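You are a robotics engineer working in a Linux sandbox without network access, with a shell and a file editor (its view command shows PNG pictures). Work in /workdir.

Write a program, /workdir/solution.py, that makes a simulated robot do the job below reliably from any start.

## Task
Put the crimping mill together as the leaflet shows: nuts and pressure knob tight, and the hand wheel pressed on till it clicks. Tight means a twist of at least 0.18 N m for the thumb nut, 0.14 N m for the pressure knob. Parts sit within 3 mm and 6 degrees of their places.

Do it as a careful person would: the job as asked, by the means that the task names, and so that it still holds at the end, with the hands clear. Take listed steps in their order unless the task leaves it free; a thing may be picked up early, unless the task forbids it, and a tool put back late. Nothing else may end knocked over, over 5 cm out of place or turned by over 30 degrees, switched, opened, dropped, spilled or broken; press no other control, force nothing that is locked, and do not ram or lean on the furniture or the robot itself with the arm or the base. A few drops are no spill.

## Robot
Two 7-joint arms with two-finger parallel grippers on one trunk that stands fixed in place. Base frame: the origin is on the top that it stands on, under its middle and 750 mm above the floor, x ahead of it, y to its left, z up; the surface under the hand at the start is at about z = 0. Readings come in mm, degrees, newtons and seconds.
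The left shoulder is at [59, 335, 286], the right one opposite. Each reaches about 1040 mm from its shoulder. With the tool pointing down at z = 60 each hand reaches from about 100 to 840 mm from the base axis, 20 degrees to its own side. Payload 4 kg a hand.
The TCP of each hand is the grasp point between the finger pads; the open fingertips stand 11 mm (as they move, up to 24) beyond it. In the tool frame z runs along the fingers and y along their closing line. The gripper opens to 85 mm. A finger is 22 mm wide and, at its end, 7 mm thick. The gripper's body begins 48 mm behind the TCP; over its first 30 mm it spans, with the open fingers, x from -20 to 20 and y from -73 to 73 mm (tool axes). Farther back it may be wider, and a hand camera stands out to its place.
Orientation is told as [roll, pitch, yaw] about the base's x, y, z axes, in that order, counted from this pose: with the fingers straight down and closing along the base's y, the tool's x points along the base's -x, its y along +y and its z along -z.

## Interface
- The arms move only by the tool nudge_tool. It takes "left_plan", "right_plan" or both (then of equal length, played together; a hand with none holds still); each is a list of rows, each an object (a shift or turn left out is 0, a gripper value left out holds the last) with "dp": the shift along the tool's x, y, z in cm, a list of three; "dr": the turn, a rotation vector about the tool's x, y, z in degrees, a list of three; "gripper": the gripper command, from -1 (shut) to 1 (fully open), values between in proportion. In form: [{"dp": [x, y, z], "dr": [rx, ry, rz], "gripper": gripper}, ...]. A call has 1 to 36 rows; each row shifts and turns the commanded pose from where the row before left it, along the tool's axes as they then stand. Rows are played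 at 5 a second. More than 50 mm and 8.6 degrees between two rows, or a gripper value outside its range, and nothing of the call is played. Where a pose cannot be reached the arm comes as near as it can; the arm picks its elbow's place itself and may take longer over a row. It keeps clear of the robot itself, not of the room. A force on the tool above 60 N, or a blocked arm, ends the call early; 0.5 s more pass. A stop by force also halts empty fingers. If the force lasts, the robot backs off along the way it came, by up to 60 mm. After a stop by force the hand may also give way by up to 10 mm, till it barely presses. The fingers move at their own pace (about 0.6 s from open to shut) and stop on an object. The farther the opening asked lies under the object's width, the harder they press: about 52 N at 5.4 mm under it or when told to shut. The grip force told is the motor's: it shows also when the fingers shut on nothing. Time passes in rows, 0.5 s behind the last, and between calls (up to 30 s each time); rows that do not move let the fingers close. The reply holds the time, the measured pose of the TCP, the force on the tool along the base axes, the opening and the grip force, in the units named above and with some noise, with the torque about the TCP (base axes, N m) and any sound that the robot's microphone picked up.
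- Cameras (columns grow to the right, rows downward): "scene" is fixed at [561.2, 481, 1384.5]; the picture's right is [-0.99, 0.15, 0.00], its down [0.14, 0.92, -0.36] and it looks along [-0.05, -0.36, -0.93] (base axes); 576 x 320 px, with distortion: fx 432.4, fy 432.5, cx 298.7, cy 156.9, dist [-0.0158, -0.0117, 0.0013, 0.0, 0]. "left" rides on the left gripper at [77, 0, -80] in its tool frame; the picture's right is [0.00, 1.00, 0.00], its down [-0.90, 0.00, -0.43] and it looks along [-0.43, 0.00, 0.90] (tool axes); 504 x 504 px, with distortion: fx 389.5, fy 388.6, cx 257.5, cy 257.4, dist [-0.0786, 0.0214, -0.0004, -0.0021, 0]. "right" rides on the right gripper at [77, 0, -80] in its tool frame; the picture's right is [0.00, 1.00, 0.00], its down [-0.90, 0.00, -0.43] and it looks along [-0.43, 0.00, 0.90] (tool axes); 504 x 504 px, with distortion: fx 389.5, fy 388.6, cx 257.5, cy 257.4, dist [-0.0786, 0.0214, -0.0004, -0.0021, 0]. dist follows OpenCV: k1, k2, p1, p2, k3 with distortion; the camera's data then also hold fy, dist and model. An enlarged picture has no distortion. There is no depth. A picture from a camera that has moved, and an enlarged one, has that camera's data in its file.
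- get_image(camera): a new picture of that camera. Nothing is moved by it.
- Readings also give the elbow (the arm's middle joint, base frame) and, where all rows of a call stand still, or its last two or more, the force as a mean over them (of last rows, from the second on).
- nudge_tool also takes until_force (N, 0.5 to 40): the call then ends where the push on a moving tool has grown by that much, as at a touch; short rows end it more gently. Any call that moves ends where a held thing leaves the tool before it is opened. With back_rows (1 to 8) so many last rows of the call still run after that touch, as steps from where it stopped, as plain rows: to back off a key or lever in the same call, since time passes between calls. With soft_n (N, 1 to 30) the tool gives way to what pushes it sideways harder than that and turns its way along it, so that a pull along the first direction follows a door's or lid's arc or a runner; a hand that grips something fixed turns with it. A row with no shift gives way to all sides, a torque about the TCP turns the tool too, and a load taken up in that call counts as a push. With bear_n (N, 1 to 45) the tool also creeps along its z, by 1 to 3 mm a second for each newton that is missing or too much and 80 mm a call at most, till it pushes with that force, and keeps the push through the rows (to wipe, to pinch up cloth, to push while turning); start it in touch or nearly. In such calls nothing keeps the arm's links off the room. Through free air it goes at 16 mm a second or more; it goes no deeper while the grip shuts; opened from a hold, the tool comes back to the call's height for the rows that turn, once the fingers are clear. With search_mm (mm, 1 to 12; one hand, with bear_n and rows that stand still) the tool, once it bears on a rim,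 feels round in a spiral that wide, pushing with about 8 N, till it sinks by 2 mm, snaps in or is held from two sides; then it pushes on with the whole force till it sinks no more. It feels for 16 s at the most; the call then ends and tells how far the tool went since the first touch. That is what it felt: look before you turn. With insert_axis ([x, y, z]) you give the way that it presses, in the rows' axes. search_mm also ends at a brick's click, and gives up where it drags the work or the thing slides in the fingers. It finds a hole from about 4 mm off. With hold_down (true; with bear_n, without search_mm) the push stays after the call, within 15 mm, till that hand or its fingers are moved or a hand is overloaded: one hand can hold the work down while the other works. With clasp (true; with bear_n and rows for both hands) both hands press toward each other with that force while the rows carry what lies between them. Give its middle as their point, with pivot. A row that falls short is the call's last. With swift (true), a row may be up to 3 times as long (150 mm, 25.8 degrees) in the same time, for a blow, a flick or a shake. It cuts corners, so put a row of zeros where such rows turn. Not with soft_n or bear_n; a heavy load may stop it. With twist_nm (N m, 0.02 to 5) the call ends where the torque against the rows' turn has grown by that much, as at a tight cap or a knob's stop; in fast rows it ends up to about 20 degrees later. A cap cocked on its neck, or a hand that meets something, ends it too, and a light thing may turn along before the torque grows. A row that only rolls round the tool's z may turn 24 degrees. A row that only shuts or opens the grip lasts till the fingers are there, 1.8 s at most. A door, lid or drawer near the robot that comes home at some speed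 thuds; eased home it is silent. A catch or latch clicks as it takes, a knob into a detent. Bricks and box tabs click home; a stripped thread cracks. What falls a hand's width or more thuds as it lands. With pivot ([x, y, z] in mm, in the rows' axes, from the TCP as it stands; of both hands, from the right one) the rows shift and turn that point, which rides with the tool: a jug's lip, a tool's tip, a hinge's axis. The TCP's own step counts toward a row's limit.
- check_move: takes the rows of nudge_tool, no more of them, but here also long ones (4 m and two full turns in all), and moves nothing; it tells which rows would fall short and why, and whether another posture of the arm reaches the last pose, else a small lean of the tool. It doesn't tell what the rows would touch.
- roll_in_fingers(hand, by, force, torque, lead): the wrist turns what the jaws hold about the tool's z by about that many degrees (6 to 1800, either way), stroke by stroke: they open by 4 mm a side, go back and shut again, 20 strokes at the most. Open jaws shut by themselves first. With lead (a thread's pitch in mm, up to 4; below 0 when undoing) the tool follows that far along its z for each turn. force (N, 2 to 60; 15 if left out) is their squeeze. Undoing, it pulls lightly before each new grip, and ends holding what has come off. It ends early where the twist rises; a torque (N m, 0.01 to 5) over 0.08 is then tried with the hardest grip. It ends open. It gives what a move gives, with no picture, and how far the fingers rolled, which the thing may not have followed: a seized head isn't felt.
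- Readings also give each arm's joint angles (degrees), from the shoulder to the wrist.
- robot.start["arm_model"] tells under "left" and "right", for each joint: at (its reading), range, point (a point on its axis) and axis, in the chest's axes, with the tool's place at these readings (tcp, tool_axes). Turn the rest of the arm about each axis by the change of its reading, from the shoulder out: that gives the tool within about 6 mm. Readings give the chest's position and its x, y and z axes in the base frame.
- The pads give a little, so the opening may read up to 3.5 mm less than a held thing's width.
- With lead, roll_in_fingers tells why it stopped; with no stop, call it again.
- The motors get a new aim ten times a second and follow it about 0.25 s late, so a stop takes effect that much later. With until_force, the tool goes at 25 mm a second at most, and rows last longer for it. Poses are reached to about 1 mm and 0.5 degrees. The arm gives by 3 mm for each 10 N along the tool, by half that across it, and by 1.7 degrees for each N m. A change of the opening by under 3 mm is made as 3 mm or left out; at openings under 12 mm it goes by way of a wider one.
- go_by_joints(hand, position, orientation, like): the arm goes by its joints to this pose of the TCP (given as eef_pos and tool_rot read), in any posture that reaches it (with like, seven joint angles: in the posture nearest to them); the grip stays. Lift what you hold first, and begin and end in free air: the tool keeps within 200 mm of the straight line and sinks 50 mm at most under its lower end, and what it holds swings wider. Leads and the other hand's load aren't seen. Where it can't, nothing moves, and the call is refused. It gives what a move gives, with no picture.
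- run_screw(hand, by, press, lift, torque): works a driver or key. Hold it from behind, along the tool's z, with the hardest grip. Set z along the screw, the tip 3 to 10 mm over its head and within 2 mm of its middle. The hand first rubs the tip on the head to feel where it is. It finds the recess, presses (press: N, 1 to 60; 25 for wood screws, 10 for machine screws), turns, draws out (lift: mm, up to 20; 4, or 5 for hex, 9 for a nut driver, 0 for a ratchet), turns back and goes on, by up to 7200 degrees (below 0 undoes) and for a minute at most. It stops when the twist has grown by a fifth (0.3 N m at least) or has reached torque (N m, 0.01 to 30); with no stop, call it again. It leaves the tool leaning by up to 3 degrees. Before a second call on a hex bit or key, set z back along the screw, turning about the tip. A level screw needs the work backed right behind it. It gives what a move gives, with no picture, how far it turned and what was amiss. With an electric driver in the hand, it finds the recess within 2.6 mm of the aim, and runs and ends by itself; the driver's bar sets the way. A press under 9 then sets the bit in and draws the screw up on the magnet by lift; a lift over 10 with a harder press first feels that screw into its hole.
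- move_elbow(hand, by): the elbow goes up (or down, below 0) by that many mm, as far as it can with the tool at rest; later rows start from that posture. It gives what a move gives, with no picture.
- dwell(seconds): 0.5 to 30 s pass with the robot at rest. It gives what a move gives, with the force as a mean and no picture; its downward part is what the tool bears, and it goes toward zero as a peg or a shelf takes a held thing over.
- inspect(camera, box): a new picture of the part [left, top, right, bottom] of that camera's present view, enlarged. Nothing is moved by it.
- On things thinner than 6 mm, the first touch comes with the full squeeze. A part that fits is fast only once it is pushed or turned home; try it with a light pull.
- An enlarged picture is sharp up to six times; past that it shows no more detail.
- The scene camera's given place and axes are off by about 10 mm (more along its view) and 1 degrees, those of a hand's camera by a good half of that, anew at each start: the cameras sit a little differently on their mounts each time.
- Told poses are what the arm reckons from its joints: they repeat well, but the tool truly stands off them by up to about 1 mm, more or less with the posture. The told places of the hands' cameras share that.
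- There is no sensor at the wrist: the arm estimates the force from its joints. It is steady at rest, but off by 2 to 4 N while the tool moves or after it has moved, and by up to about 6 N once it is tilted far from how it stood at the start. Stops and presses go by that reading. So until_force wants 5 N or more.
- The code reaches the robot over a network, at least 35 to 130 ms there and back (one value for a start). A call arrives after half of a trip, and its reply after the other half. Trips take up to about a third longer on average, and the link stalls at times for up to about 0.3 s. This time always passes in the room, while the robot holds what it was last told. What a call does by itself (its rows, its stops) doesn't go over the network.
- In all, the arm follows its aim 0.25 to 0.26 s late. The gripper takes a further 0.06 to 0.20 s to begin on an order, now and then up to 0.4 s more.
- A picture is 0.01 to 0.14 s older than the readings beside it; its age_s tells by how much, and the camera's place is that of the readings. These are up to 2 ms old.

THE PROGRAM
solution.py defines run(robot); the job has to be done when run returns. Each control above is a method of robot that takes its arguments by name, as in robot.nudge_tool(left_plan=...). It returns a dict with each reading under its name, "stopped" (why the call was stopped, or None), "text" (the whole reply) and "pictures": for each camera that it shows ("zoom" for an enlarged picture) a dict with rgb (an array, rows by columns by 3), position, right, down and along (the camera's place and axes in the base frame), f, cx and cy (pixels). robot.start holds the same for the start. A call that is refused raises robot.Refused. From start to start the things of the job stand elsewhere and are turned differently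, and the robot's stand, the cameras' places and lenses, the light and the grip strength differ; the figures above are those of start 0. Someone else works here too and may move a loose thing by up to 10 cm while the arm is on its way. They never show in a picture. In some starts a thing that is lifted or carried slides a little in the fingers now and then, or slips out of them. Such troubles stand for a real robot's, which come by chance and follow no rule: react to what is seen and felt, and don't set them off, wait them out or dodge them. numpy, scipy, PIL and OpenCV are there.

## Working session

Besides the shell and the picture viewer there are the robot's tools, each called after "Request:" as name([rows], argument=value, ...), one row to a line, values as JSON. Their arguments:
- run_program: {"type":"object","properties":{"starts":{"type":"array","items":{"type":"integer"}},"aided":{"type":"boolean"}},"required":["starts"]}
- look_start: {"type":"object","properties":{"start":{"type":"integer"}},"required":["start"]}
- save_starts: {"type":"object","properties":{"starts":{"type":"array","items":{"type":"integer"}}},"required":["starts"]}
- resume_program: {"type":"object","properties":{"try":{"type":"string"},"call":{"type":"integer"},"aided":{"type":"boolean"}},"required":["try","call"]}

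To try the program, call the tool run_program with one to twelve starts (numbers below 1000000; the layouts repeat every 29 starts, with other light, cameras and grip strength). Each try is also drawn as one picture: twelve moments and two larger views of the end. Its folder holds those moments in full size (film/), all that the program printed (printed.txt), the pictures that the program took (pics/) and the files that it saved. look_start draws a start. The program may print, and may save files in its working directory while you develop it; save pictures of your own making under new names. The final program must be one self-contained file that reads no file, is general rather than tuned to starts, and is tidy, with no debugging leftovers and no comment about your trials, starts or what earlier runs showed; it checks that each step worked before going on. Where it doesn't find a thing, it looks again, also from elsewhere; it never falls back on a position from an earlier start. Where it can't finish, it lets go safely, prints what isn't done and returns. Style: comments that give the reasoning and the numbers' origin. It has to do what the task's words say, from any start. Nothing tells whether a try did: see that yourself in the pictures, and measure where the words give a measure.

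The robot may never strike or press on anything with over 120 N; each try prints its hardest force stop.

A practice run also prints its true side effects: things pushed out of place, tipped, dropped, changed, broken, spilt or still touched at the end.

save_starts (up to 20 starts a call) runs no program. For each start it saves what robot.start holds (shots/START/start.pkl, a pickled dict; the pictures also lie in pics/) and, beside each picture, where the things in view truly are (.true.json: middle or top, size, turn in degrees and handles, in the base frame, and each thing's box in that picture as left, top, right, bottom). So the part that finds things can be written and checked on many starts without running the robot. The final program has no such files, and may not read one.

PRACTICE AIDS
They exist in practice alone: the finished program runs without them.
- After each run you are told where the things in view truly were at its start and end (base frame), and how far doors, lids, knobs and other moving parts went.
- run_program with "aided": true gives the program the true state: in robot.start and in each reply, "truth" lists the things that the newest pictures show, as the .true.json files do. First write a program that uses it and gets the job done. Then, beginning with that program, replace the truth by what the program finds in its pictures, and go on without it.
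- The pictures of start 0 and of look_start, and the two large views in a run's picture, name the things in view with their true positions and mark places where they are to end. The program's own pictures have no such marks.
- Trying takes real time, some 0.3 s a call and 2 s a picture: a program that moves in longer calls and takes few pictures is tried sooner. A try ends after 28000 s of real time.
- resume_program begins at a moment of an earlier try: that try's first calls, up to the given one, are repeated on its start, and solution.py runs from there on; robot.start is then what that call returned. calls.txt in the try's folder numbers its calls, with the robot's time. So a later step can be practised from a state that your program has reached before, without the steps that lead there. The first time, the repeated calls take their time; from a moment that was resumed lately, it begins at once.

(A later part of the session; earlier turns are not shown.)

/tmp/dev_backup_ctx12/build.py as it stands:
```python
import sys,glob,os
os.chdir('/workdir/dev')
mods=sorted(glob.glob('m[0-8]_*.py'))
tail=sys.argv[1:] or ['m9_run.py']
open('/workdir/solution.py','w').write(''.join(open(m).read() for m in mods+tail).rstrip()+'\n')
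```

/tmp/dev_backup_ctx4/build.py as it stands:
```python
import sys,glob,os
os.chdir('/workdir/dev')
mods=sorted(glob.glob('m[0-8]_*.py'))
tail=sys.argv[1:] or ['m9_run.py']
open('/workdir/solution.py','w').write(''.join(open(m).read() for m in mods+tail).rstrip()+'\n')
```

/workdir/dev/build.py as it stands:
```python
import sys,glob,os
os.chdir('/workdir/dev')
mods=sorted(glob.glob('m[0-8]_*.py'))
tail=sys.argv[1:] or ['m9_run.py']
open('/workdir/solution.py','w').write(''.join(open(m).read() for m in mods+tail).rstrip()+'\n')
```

```bash
cd /workdir/dev; wc -l m*.py x_*.py build.py; cat m7_job.py
```

```text
   287 m0_geom.py
   378 m1_parts.py
   165 m2_fit.py
   328 m3_arm.py
   204 m4_plan.py
   233 m5_find.py
   334 m6_room.py
   602 m7_job.py
     9 m9_run.py
    14 mosaic.py
    42 x_col.py
    17 x_drop.py
    29 x_exp.py
   123 x_log.py
     3 x_res.py
     3 x_run.py
     5 build.py
  2776 total
# ---------------------------------------------------------------- the job
HOVER = 5.0     # mm before a part would engage, where it is lined up by sight
SEATED = 2.4    # mm within which a part has to be seen at its seat: the task's 3 less what sight may be off by
EASY = 6.0      # a plan that costs more has a shallow grip or a joint near its end, so a way round is weighed too
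DETOUR = 3.0    # what it costs to set a part down and take it afresh
ASTRIDE = 36    # mm between the fingers as they press on the wheel's face, which leaves each 4.8 mm of it
MISHAP = 1.5    # what it adds to a hand's or a grip's cost that it has gone wrong, so that another is tried


class Job(Room):
    def __init__(self, robot):
        super().__init__(robot)
        self.mishaps = []       # the hand and the tool's pose of each grip that went wrong with the part now due

    # -------- planning
    def free_seats(self, kind):
        taken = [thing.seat[:3, 3] for thing in self.fitted() if thing.kind is kind]
        return [seat for seat in kind.seats if all(np.linalg.norm(seat[:3, 3] - place) > 10 for place in taken)]

    def seat_targets(self, kind, frame):
        # The wheel's crank has to point up or down, within 45 degrees, to pass between the fingers that press it on.
        return [(frame @ seat @ twin, seat @ twin) for seat in self.free_seats(kind) for twin in kind.twins
                if kind is not WHEEL or abs(twin[2, 2]) > 0.7]

    def spot_targets(self, kind, relief):
        """For each way that a part can rest, its poses at three roomy places, each as the list of its twins.

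        These are sought between the things that stand on the table, since there it is sure to be.
        """
        feet = np.vstack([carry(thing.pose, thing.kind.shape.skin) for thing in (self.frame, self.leaflet, *self.trays)])
        free = np.zeros(Relief.SIZE, np.uint8)
        cv2.fillConvexPoly(free, cv2.convexHull(Relief.cells(feet[feet[:, 2] < 20])[:, ::-1].astype(np.int32)), 1)
        free &= relief.grown[0] < TRAY_FLOOR + 2.5
        room = cv2.distanceTransform(free, cv2.DIST_L2, 3)[::5, ::5]
        places = (5 * np.argwhere(room > kind.radius + 4) + Relief.CORNER).astype(float)
        from_frame = np.linalg.norm(places - self.frame.middle[:2], axis=1)
        worth = np.minimum(room[room > kind.radius + 4], kind.radius + 45) - from_frame / 8
        spots = []
        for place in places[np.argsort(-worth)]:
            if len(spots) < 3 and all(np.linalg.norm(place - spot) > 100 for spot in spots):
                spots.append(place)
        return [[[(shift(*spot, self.floor_at((*spot, 0))) @ turn(EZ, yaw) @ rest @ twin, None) for twin in kind.twins]
                 for spot in spots for yaw in range(0, kind.period(rest), 30)] for rest in kind.rests]

    def grips(self, kind, pose, relief):
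        return [(faces, grip, cost + self.distrust(pose @ grip)) for faces, grip, cost in grips_on(kind, pose, relief)]

    def distrust(self, tool):
        return MISHAP * sum(apart(tool, other)[1] < 25 for _, other in self.mishaps)

    def hand_costs(self, extra=0.0):
        return {hand: extra + MISHAP * sum(hand is other for other, _ in self.mishaps) for hand in self.hands}

    def direct_plan(self, kind, pose, grips, relief):
        hands = {hand: cost + np.linalg.norm(hand.pose[:2, 3] - pose[:2, 3]) / 600 for hand, cost in self.hand_costs().items()}
        return cheapest(plans_for(kind, pose, grips, self.seat_targets(kind, self.frame.pose), hands, relief))

    def sequel_cost(self, kind, pose, spots, relief):
        """What it costs to get a part on from a pose: to its seat, or else a better way up, which counts as not easy."""
        grips, hands = self.grips(kind, pose, relief), self.hand_costs(DETOUR + EASY)
        plan = self.direct_plan(kind, pose, grips, relief)
        if plan:
            return plan.cost
        for rest, alike in zip(kind.rests, spots):
            better = kind.handicap(rest) < kind.handicap(pose) - 2
            plan = better and cheapest(plans_for(kind, pose, grips, sum(alike, []), hands, relief))
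            if plan:
                return plan.cost + kind.handicap(rest)
        return None

    def plan(self, thing):
        """How to bring a part to its seat, or else to a place from where that is easier; None if there is no way."""
        kind, pose, relief = thing.kind, self.grounded(thing.kind, thing.pose), self.relief(thing)
        grips, hands = self.grips(kind, pose, relief), self.hand_costs(DETOUR)
        best = self.direct_plan(kind, pose, grips, relief)
        # What could roll away or topple is set down only if nothing else will do.
        if best and (best.cost < EASY + 4 * thing.set_down or kind.round_about is not None and kind is not NUT):
            return best
        spots, ways = self.spot_targets(kind, relief), []
        for rest, alike in zip(kind.rests, spots):
            plans = filter(None, (cheapest(plans_for(kind, pose, grips, twins, hands, relief)) for twins in alike))
            # Of the handicap, a third at the least has to be paid later, in the tool's tilt or in another detour.
            ways += sorted(((plan.cost + kind.handicap(rest) / 3, plan) for plan in plans), key=lambda way: way[0])[:10]
        for bound, plan in sorted(ways, key=lambda way: way[0]):
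            if best and bound > best.cost:
                break
            sequel, gain = self.sequel_cost(kind, plan.target, spots, relief), kind.handicap(pose) - kind.handicap(plan.target)
            # With no way on from there, the part must at least come to lie a better way up, or once lie more freely.
            if sequel is not None or gain > (2 if thing.set_down else -2):
                plan.cost += (35 + kind.handicap(plan.target) if sequel is None else sequel) + 12 * thing.set_down * (gain < 2)
                best = plan if not best or plan.cost < best.cost else best
        return best

    def holding_pose(self, holder, frame, other_arm):
        """Where a hand holds the mill down, on the yoke's far end, clear of the other arm's points: (cost, pose)."""
        poses = frame @ shift(-55, -15, YOKE_TOP + 3) @ pointing_down(12, 24) @ shift(0, 0, -finger_tip(0))
        along = poses[:, :3, :3].transpose(0, 2, 1) @ frame[:3, 0]
        gaps = np.array([np.linalg.norm(holder.links(pose)[:, None] - other_arm, axis=2).min() for pose in poses])
        # Best with the camera and the lean away from the other hand, and the fingers' wide side along the yoke.
        costs = (holder.strain(poses) + beyond(-gaps, -240, -135) + 0.04 * tilt_of(poses) - 3 * along[:, 2]
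                 + 0.5 * (1 + along[:, 0]) + beyond(np.abs(along[:, 1]), 0.2, 0.7))
        return costs.min(), poses[costs.argmin()]

    def pressing_plan(self, frame, wheel, relief):
        """How to press on the wheel at this pose: (cost, the hand that presses, its pose, the other hand's pose).

        Held by its rim, the wheel slides in the pads from about 30 N, and the click may take more. So the edges of
        both finger tips bear on its face, astride of the crank, and the hand leans out till its wrist can give 40 N.
        """
        face, way = upright(frame[:3, 1], EZ, carry(wheel, 6 * EX)), frame[:3, 0]
        tip = shift(11, 0, finger_tip(ASTRIDE)) @ FINGERS_DOWN
        poses = np.array([face @ turn(EX, aside) @ turn(EY, lean) @ tip @ half
                          for aside in range(-40, 41, 10) for lean in range(20, 61, 8) for half in HALF_TURN])
        lifts = np.array([relief.lift(carry(pose, hand_shape(ASTRIDE).skin), 2) for pose in poses])
        crank = 15 * np.abs(poses[:, :3, 1] @ wheel[:3, 2]) + 4.6       # how far it reaches toward a finger
        common = beyond(lifts, -12, -4) + beyond(crank, 12, ASTRIDE / 2 - 1) + [self.distrust(pose) for pose in poses]
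        options = []
        for hand, extra in self.hand_costs().items():
            costs = (common + extra + np.maximum(hand.strain(poses), hand.strain(shift(25 * way) @ poses))
                     + 4 * beyond(hand.torque(poses, 40 * way), 6, 15))
            for n in np.argsort(costs)[:6]:
                cost, holding = self.holding_pose(self.other(hand), frame, hand.links(poses[n]))
                options.append((costs[n] + cost, hand, poses[n], holding))
        return min(options, key=lambda option: option[0])

    def choose_front(self):
        """The frame is the same from both ends, so the wheel is given the end where it is easier to fit."""
        wheel = self.find(WHEEL)[0]

        def cost(frame):
            mill = [Thing(kind, frame @ seat) for kind in (YOKE, NUT, KNOB) for seat in kind.seats]
            relief = Relief([self.stand, self.leaflet, self.frame, *self.trays, *mill])
            plan = cheapest(plans_for(WHEEL, wheel.pose, grips_on(WHEEL, wheel.pose, relief),
                                      self.seat_targets(WHEEL, frame), self.hand_costs(), relief))
            return (plan.cost if plan else 2 * EASY + DETOUR) + self.pressing_plan(frame, frame @ WHEEL.seats[0], relief)[0]

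        self.move_frame(min((self.frame.pose @ twin for twin in FRAME.twins), key=cost))

    # -------- taking
    def find(self, kind):
        if self.missing(kind):
            self.seek(kind)
        return self.loose(kind)

    def close_views(self, thing, plan):
        """Two close views of a part; with a plan, the second is from where the fingers will come down."""
        field = 2 * thing.kind.radius + 40
        if not plan:
            hand = self.hand_for(thing.middle)
            self.go_over(hand, thing.middle, 220)
            first = hand.look(thing.middle, field)
            self.go_over(hand, thing.middle, 220, unlike=first)
            return [first, hand.look(thing.middle, field)]
        hand, relief, views = plan.hand, self.relief(), []
        self.make_way_for(hand)
        ready = shift(0, 0, 45) @ thing.pose @ plan.grip
        # With the tool 60 mm back the camera is right over the part, which gives 25 degrees between the two sights.
        sides = [shift(0, 0, 10) @ ready @ shift(x, y, 0) for x, y in ((-60, 0), (-30, 50), (-30, -50), (50, 0))]
        for pose in (next((pose for pose in sides if np.isfinite(hand.strain(pose))), ready), ready):
            hand.travel(shift(0, 0, max(0, relief.lift(carry(pose, hand.outline()), 12) + 12)) @ pose, relief)
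            views.append(hand.look(thing.middle, field))
        return views

    def examine(self, thing, plan):
        """Takes a part's pose afresh, and returns the plan that suits it then, or None."""
        for _ in range(3):
            score, pose = read_part(self.close_views(thing, plan), thing.kind, thing.middle, self.floor_at(thing.middle),
                                    self.around(thing), [thing.pose])
            if score < SURE - 0.07:
                if not plan:    # what keeps the fingers off may hide it, too
                    return None
                thing.lost = True
                raise Trouble(f"the {thing.kind.name} isn't seen where it lay")
            # Where sight and floor disagree, the higher one is believed, so that the finger tips touch nothing.
            thing.pose, looked = max(pose, self.grounded(thing.kind, pose), key=lambda pose: pose[2, 3]), plan and plan.hand
            plan = self.plan(thing)
            if (plan and plan.hand) is looked:
                return plan
        raise Trouble(f"no grip is found for the {thing.kind.name}")

    def drag_free(self, thing):
        """Drags a part that can't be gripped to where it has more room, with the shut fingers on its top."""
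        relief, points = self.relief(thing), carry(thing.pose, thing.kind.shape.skin)
        tops = points[points[:, 2] > points[:, 2].max() - 1.5]
        places = np.vstack([tops.mean(0), tops[::len(tops) // 12 + 1]])
        tools = np.array([shift(place) @ pointing_down(15, 30) @ shift(0, 0, -finger_tip(0)) for place in places])
        awkward = 0.05 * tilt_of(tools) + np.linalg.norm(places - places[0], axis=1)[:, None] / thing.kind.radius
        tools, fingers = tools.reshape(-1, 4, 4), hand_shape(0).skin
        costs = np.array([hand.strain(tools) + awkward.ravel() + extra for hand, extra in self.hand_costs().items()])
        for step in roomier_steps(points, relief, self.frame.middle):
            for h, n in zip(*np.unravel_index(np.argsort(costs, axis=None)[:np.isfinite(costs).sum()], costs.shape)):
                hand, tool = self.hands[h], tools[n]
                if all(relief.lift(carry(shift(share * step) @ tool, fingers), 2) < -1 for share in (0, 1, 0.5)):
                    self.make_way_for(hand)
                    self.mishaps.append((hand, tool))
                    hand.open_to(0)
                    hand.travel(shift(0, 0, 12) @ tool, self.relief())
                    thing.lost = not hand.glide(shift(0, 0, -6) @ tool, 3, until_force=6)
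                    if not thing.lost:
                        hand.glide(shift(step) @ hand.aim, 3, bear_n=6)
                        hand.ease(EZ)
                        thing.pose = shift(step) @ thing.pose
                    hand.glide(shift(0, 0, 30) @ hand.aim, 10)
                    self.lift_clear(hand)
                    return
        thing.lost = True
        raise Trouble(f"the {thing.kind.name} can be neither gripped nor dragged free")

    def way_up(self, thing, tool, opening):
        """Poses from the tool's at a part to one from where the opened hand is free to go any way."""
        out = way_out(thing.kind, thing.pose, tool, opening)
        out = tool if out is None else out
        lift = self.relief().lift(carry(out, hand_shape(round(opening)).skin), 4) + 10
        return [tool, out, raised(out, max(lift, 35))]

    def close_on(self, hand, thing, faces, grip):
        """Grips a part."""
        goal, out, above = self.way_up(thing, thing.pose @ grip, faces.width + APPROACH_SLACK)
        hand.open_to(faces.width + APPROACH_SLACK)
        hand.travel(above, self.relief())
        if hand.follow(steps_between(above, out, 5) + steps_between(out, goal, 5), until_force=8):
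            if apart(hand.pose, goal)[0] > 3:
                hand.follow([out] * int(hand.pose[2, 3] < out[2, 3]) + steps_between(out, above, 20))
                raise Trouble(f"the fingers met something on their way down to the {thing.kind.name}")
            hand.glide(shift(0, 0, TIP_GAP) @ hand.aim)
        hand.open_to(0)
        width = hand.opening
        if not max(faces.width - 4.5, 1) < width < faces.width + 2:
            hand.open_to(max(width, faces.width) + APPROACH_SLACK)
            hand.follow([out] + steps_between(out, above, 20))
< truncated lines 250-353 >
...f())
            views = self.sight_load(hand)
            if not views:
                raise Trouble(f"the {kind.name} isn't seen in the fingers as it was taken")
            near = self.sight_frame(views)
            if not near:
                self.find_frame()
                continue
            goal = self.tool_for(hand, seat, kind.entry + HOVER)
            distance, angle = apart(hand.pose, goal)
            if distance < 1.2 and angle < 1:
                return
            hand.glide(goal, 8)
        if not near:
            raise Trouble(f"the frame isn't seen beside the {kind.name}")

    def insert(self, hand, seat):
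        """Brings the load as far into its seat as it goes freely. Where it catches, it is tried a little aside."""
        kind, way = hand.load.kind, self.frame.pose[:3, :3] @ hand.load.kind.way
        # The pads fix it along their closing line. Between them it may have slid, and toward the camera that hardly shows.
        between_pads = unit(np.cross(kind.way, (seat @ inverse(hand.load_pose))[:3, 1]))
        steps = between_pads, 0.9 * np.cross(between_pads, kind.way), 2.2 * between_pads
        for aside in [ORIGIN] * 2 + [side * step for step in steps for side in SIDES]:
            self.line_up(hand, seat)
            fingers = carry(self.tool_for(hand, seat, 0), finger_sweep(hand.faces.width, RELEASE_SLACK))
            drop = np.clip(self.relief().lift(fingers) + TIP_GAP, 0, kind.drop)
            before, goal = (self.tool_for(hand, shift(aside) @ seat, short) for short in (kind.entry + 2, drop))
            hand.follow([before] + steps_between(before, goal, 4), until_force=8)
            # A chamfer needs a push to centre the part. The frame slides from 16 N sideways.
            for push in (10, 14, 18) if kind.way[2] else (10,):
                if (hand.pose - goal)[:3, 3] @ way > 1.2 + 1.2 * kind.tight:
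                    hand.glide(goal, 2, until_force=push)
            # A part that has slid in the fingers unseen is home a little sooner; sight tells once it is let go.
            short = (hand.pose - goal)[:3, 3] @ way
            if short < max(3.0, 1.2 + 1.2 * kind.tight):
                return
            self.back_out(hand, seat)
        raise Trouble(f"the {kind.name} stops {short:.1f} mm short of its seat")

    def back_out(self, hand, seat):
        """Draws the load off its seat, too lightly to move the mill; returns why the robot stopped, or None."""
        kind, way = hand.load.kind, self.frame.pose[:3, :3] @ hand.load.kind.way
        out = (carry(hand.aim @ hand.load_pose, kind.middle) - carry(self.frame.pose @ seat, kind.middle)) @ way
        return hand.glide(shift(way * max(kind.entry + HOVER + 6 - out, 5)) @ hand.aim, 5, until_force=12)

    def seat_under(self, thing):
        """The free seat that a part lies in or right before, turned as the part is; None if there is none."""
        kind, targets = thing.kind, self.seat_targets(thing.kind, self.frame.pose)
        for target, seat in sorted(targets, key=lambda entry: apart(entry[0], thing.pose)[1]):
            off = (thing.middle - carry(target, kind.middle)) @ self.frame.pose[:3, :3]
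            if -8 < off @ kind.way < kind.entry + 30 and np.linalg.norm(np.cross(off, kind.way)) < 10:
                return seat
        return None

    def sight_seat(self, hand, thing, seat, allowed=SEATED):
        """Whether a part that was let go at its seat sits within the allowed mm of it; its pose is taken afresh."""
        kind, views = thing.kind, []
        for convincing in (0.8, 0.7, SURE):     # a fair match from one side alone may be that of a wrong pose
            if views:   # posts hide what lies between them, except from the outer side
                outward = unit(self.frame.pose[:3, :2] @ seat[:2, 3])
                self.go_over(hand, carry(self.frame.pose @ seat, kind.middle), 200, -0.8 * outward - EZ, views[-1])
            thing.pose, thing.lost = self.frame.pose @ seat, False
            views += [hand.look(), hand.look(thing.middle, 2 * kind.radius + 25)]
            if not self.sight_frame(views[-2:]):
                self.find_frame()
                views = [hand.look()]
            home, others = self.frame.pose @ seat, self.around(thing)
            starts = [self.frame.pose @ shift(kind.way * short) @ seat for short in np.arange(0, kind.entry + 4, 3)]
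            starts += [home @ twin for twin in kind.twins[1:] if kind is WHEEL]     # its crank may have swung round
            starts += [home @ shift(3 * side * EX) for side in SIDES if kind.round_about == 0]      # a roller has end play
            starts += [shift(0, 0, 3) @ home @ turn(axis, side * np.degrees(3 / kind.radius))       # caught at one end
                       for axis in (EX, EY) for side in SIDES if not kind.thread]
            fits = [fit_edges(kind.shape, start, views, 3, (0.7, 0.7, 1.5, 3, 3, 1.5), others) for start in starts]
            merits = np.array([merit(fit, kind, views, others, whole=False) * (fit.count > 40) for fit in fits])
            # From above a height shows only faintly, so of two that match about as well the lower one is believed.
            best = np.argmax(merits - 0.015 * np.array([min(apart(home, fit.pose)[0], 6) for fit in fits]))
            thing.pose, (distance, angle) = fits[best].pose, apart(home, fits[best].pose)
            if kind.round_about is not None:
                angle = angle_between(home[:3, kind.round_about], thing.pose[:3, kind.round_about])
            if merits[best] > convincing and distance < allowed and angle < 4:
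                return True
        thing.lost = merits[best] < SURE - 0.07
        return False

    # -------- threads and the wheel
    def take_along_axis(self, thing, seat):
        """Grips a nut or knob that stands on its thread so that the wrist can turn it; returns the hand."""
        home = self.frame.pose @ seat
        thing.pose = shift(0, 0, np.clip(thing.pose[2, 3] - home[2, 3], 0, thing.kind.tight)) @ home
        grips, hands = self.grips(thing.kind, thing.pose, self.relief(thing)), self.hand_costs()
        options = [(cost + extra + hand.strain(thing.pose @ grip) + np.linalg.norm(hand.pose[:3, 3] - thing.middle) / 400,
                    hand, faces, grip) for faces, grip, cost in grips for hand, extra in hands.items()
                   if hand.can_screw(thing.pose @ grip)]
        if not options:
            raise Trouble(f"no grip is found that can turn the {thing.kind.name}")
        _, hand, faces, grip = min(options, key=lambda option: option[0])
        self.mishaps.append((hand, thing.pose @ grip))      # if it comes to another round, this grip has gone wrong
        self.make_way_for(hand)
        hand.travel(shift(0, 0, 45) @ thing.pose @ grip, self.relief())
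        before = self.frame.pose
        self.sight_frame([hand.look()])
        thing.pose = self.frame.pose @ inverse(before) @ thing.pose
        self.close_on(hand, thing, faces, grip)
        return hand

    def turn_down(self, hand, seat):
        """Turns the nut or knob in the fingers down its thread; returns whether the twist rose to what it is to get."""
        kind, (pitch, twist) = hand.load.kind, hand.load.kind.thread
        place, lowest = hand.pose[:3, 3], self.tool_for(hand, seat, 0)[2, 3]
        # The first half turn is made in one grip and under a light push, so that the thread takes.
        hand.nudge([{}] * 4 + [{"dr": [0, 0, 20]}] * 8, bear_n=6, twist_nm=twist)
        for turns in np.arange(1.5, kind.tight / pitch + 4):
            stopped = self.link.call("roll_in_fingers", hand=hand.side, by=360, force=15, torque=twist, lead=pitch)["stopped"]
            hand.aim = hand.pose
            if stopped:
                return "rose to the torque" in stopped
            # Each stroke begins where the last one ended, so the tool creeps off the axis unless it is set back.
            hand.glide(upright(hand.aim[:3, 1], -EZ, (*place[:2], max(place[2] - turns * pitch, lowest))), 4, until_force=8)
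        return False

    def screw_down(self, thing, seat):
        """Makes a nut or knob tight that stands on its thread. From here on it is never lifted: the mill would come too."""
        hand = next((hand for hand in self.hands if hand.load), None)
        if hand and (not hand.can_screw(hand.pose) or np.linalg.norm(hand.load_pose[:2, 3]) > 1.2):
            self.let_go(hand)
        for _ in range(5):
            try:
                hand = hand if hand and hand.load else self.take_along_axis(thing, seat)
                try:
                    tight = self.turn_down(hand, seat)
                finally:
                    self.let_go(hand)
                if self.sight_seat(hand, thing, seat, 2.0) and tight:
                    return
            except Trouble as trouble:
                print(f"Trying again: {trouble}.")
            if thing.lost:
                raise Trouble(f"the {thing.kind.name} isn't seen on its thread")
        raise Impasse(f"the {thing.kind.name} doesn't come tight on its seat")

    def hold_down(self, holder, pose, force):
        """Sets the shut fingers on the yoke at this pose, and presses till they feel this force."""
        holder.open_to(6)
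        holder.travel(shift(0, 0, 8) @ pose, self.relief())
        holder.glide(shift(0, 0, -6) @ pose, 3, until_force=6)
        for _ in range(12):     # the arm gives by about 0.6 mm for each N
            lacking = force - holder.reading("wrist_force")
            if np.linalg.norm(lacking) < 4 or holder.push(-lacking * min(0.5, 4 / np.linalg.norm(lacking)))["stopped"]:
                break
        if holder.reading("wrist_force")[2] < force[2] / 2:
            raise Trouble("the mill can't be held down")

    def press_on(self, thing):
        """Presses the wheel till it clicks. The mill slides from 16 N, so the other hand holds it down and against that."""
        cost, hand, pose, holding = self.pressing_plan(self.frame.pose, thing.pose, self.relief(thing))
        if not np.isfinite(cost):
            raise Trouble("no way is found to press on the hand wheel")
        holder, way = self.other(hand), self.frame.pose[:3, 0]
        self.mishaps.append((hand, pose))       # if it comes to another round, this pose has gone wrong
        self.make_way_for(hand)
        hand.open_to(ASTRIDE)
        hand.travel(shift(25 * way) @ pose, self.relief())      # from here the fingers are clear of the crank's 16 mm
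        try:
            self.hold_down(holder, holding, 27 * EZ - 7 * way)
            hand.glide(shift(-4 * way) @ pose, 3, until_force=8)
            for _ in range(14):     # each push adds 3 to 6 N; a push fit takes 45 at most
                astray = apart(hand.pose, pose)[0] > 9
                if self.link.clicked or astray or hand.reading("wrist_force") @ way > 47 or hand.push(-4 * way)["stopped"]:
                    break
        finally:
            hand.ease(way)
            hand.glide(shift(25 * way) @ pose, 8)
            holder.ease(unit(27 * EZ - 7 * way))
            holder.glide(shift(0, 0, 50) @ holder.aim, 15)
            holder.go_home(self.relief())
            self.lift_clear(hand)
        if not self.link.clicked:
            raise Trouble("the hand wheel doesn't click")

    # -------- the steps
    def found_at_seat(self, kind):
        """A part that was let go or slipped out over its seat may be in it, or stand on its thread: (thing, seat)."""
        for thing in self.loose(kind) + self.lost(kind)[-1:] * bool(self.missing(kind)):
            seat = self.seat_under(thing)
            if seat is not None:
                hand = self.hand_for(thing.middle)
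                self.go_over(hand, thing.middle, 200)
                if self.sight_seat(hand, thing, seat, SEATED + kind.tight * 1.8):
                    return thing, seat
        return None

    def bring(self, kind):
        """Brings a part into its seat: (thing, seat). On the way it may be set down, to be turned over or come nearer."""
        for _ in range(6):
            thing, plan = min(((thing, self.plan(thing)) for thing in self.find(kind)),
                              key=lambda entry: entry[1].cost if entry[1] else np.inf)
            attempt = plan and (plan.hand, thing.pose @ plan.grip)
            try:
                plan = self.examine(thing, plan)
                if not plan:
                    self.drag_free(thing)
                    continue
                attempt = plan.hand, thing.pose @ plan.grip
                self.take(thing, plan)
                if plan.seat is not None:
                    self.put_in(plan.hand, plan.seat)
                    return thing, plan.seat
                self.set_down(plan.hand, plan.target)
                thing.set_down += 1
            except Trouble:
                self.mishaps += [attempt] if attempt else []
                raise
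        raise Trouble(f"the {kind.name} doesn't come to lie so that it can be fitted")

    def put_in(self, hand, seat):
        thing = hand.load
        self.link.clicked = False
        self.insert(hand, seat)
        if not thing.kind.thread:
            self.let_go(hand)
            if not self.sight_seat(hand, thing, seat, SEATED + thing.kind.tight):
                raise Trouble(f"the {thing.kind.name} isn't seen in its seat")

    def fit(self, kind):
        thing, seat = self.found_at_seat(kind) or self.bring(kind)
        if kind.thread:
            self.screw_down(thing, seat)
        if kind is WHEEL and not self.link.clicked:
            self.press_on(thing)
        thing.seat, thing.pose, self.mishaps = seat, self.frame.pose @ seat, []

    def empty_hands(self):
        for hand in self.hands:
            hand.aim = hand.pose
            if hand.load:
                with contextlib.suppress(Trouble):
                    self.put_back(hand)
            if hand.load:
                self.let_go(hand)
            self.lift_clear(hand)

    def persist(self, step, *arguments):
        """Does a step; after a trouble the hands are emptied, the frame is looked for, and it is begun afresh."""
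        for attempt in range(9):
            try:
                if attempt:
                    self.empty_hands()
                    for hand in self.hands * (attempt > 1):     # a second trouble may come from an arm's posture
                        hand.go_home(self.relief())
                    self.find_frame()
                return step(*arguments)
            except Trouble as trouble:
                if isinstance(trouble, Impasse) or attempt == 8:
                    raise
                print(f"Trying again: {trouble}.")

    def assemble(self):
        self.persist(self.survey)
        self.persist(self.choose_front)
        for kind in PARTS:
            while self.free_seats(kind):
                self.persist(self.fit, kind)

    def withdraw(self):
        self.empty_hands()
        for hand in self.hands:
            hand.go_home(self.relief())
```

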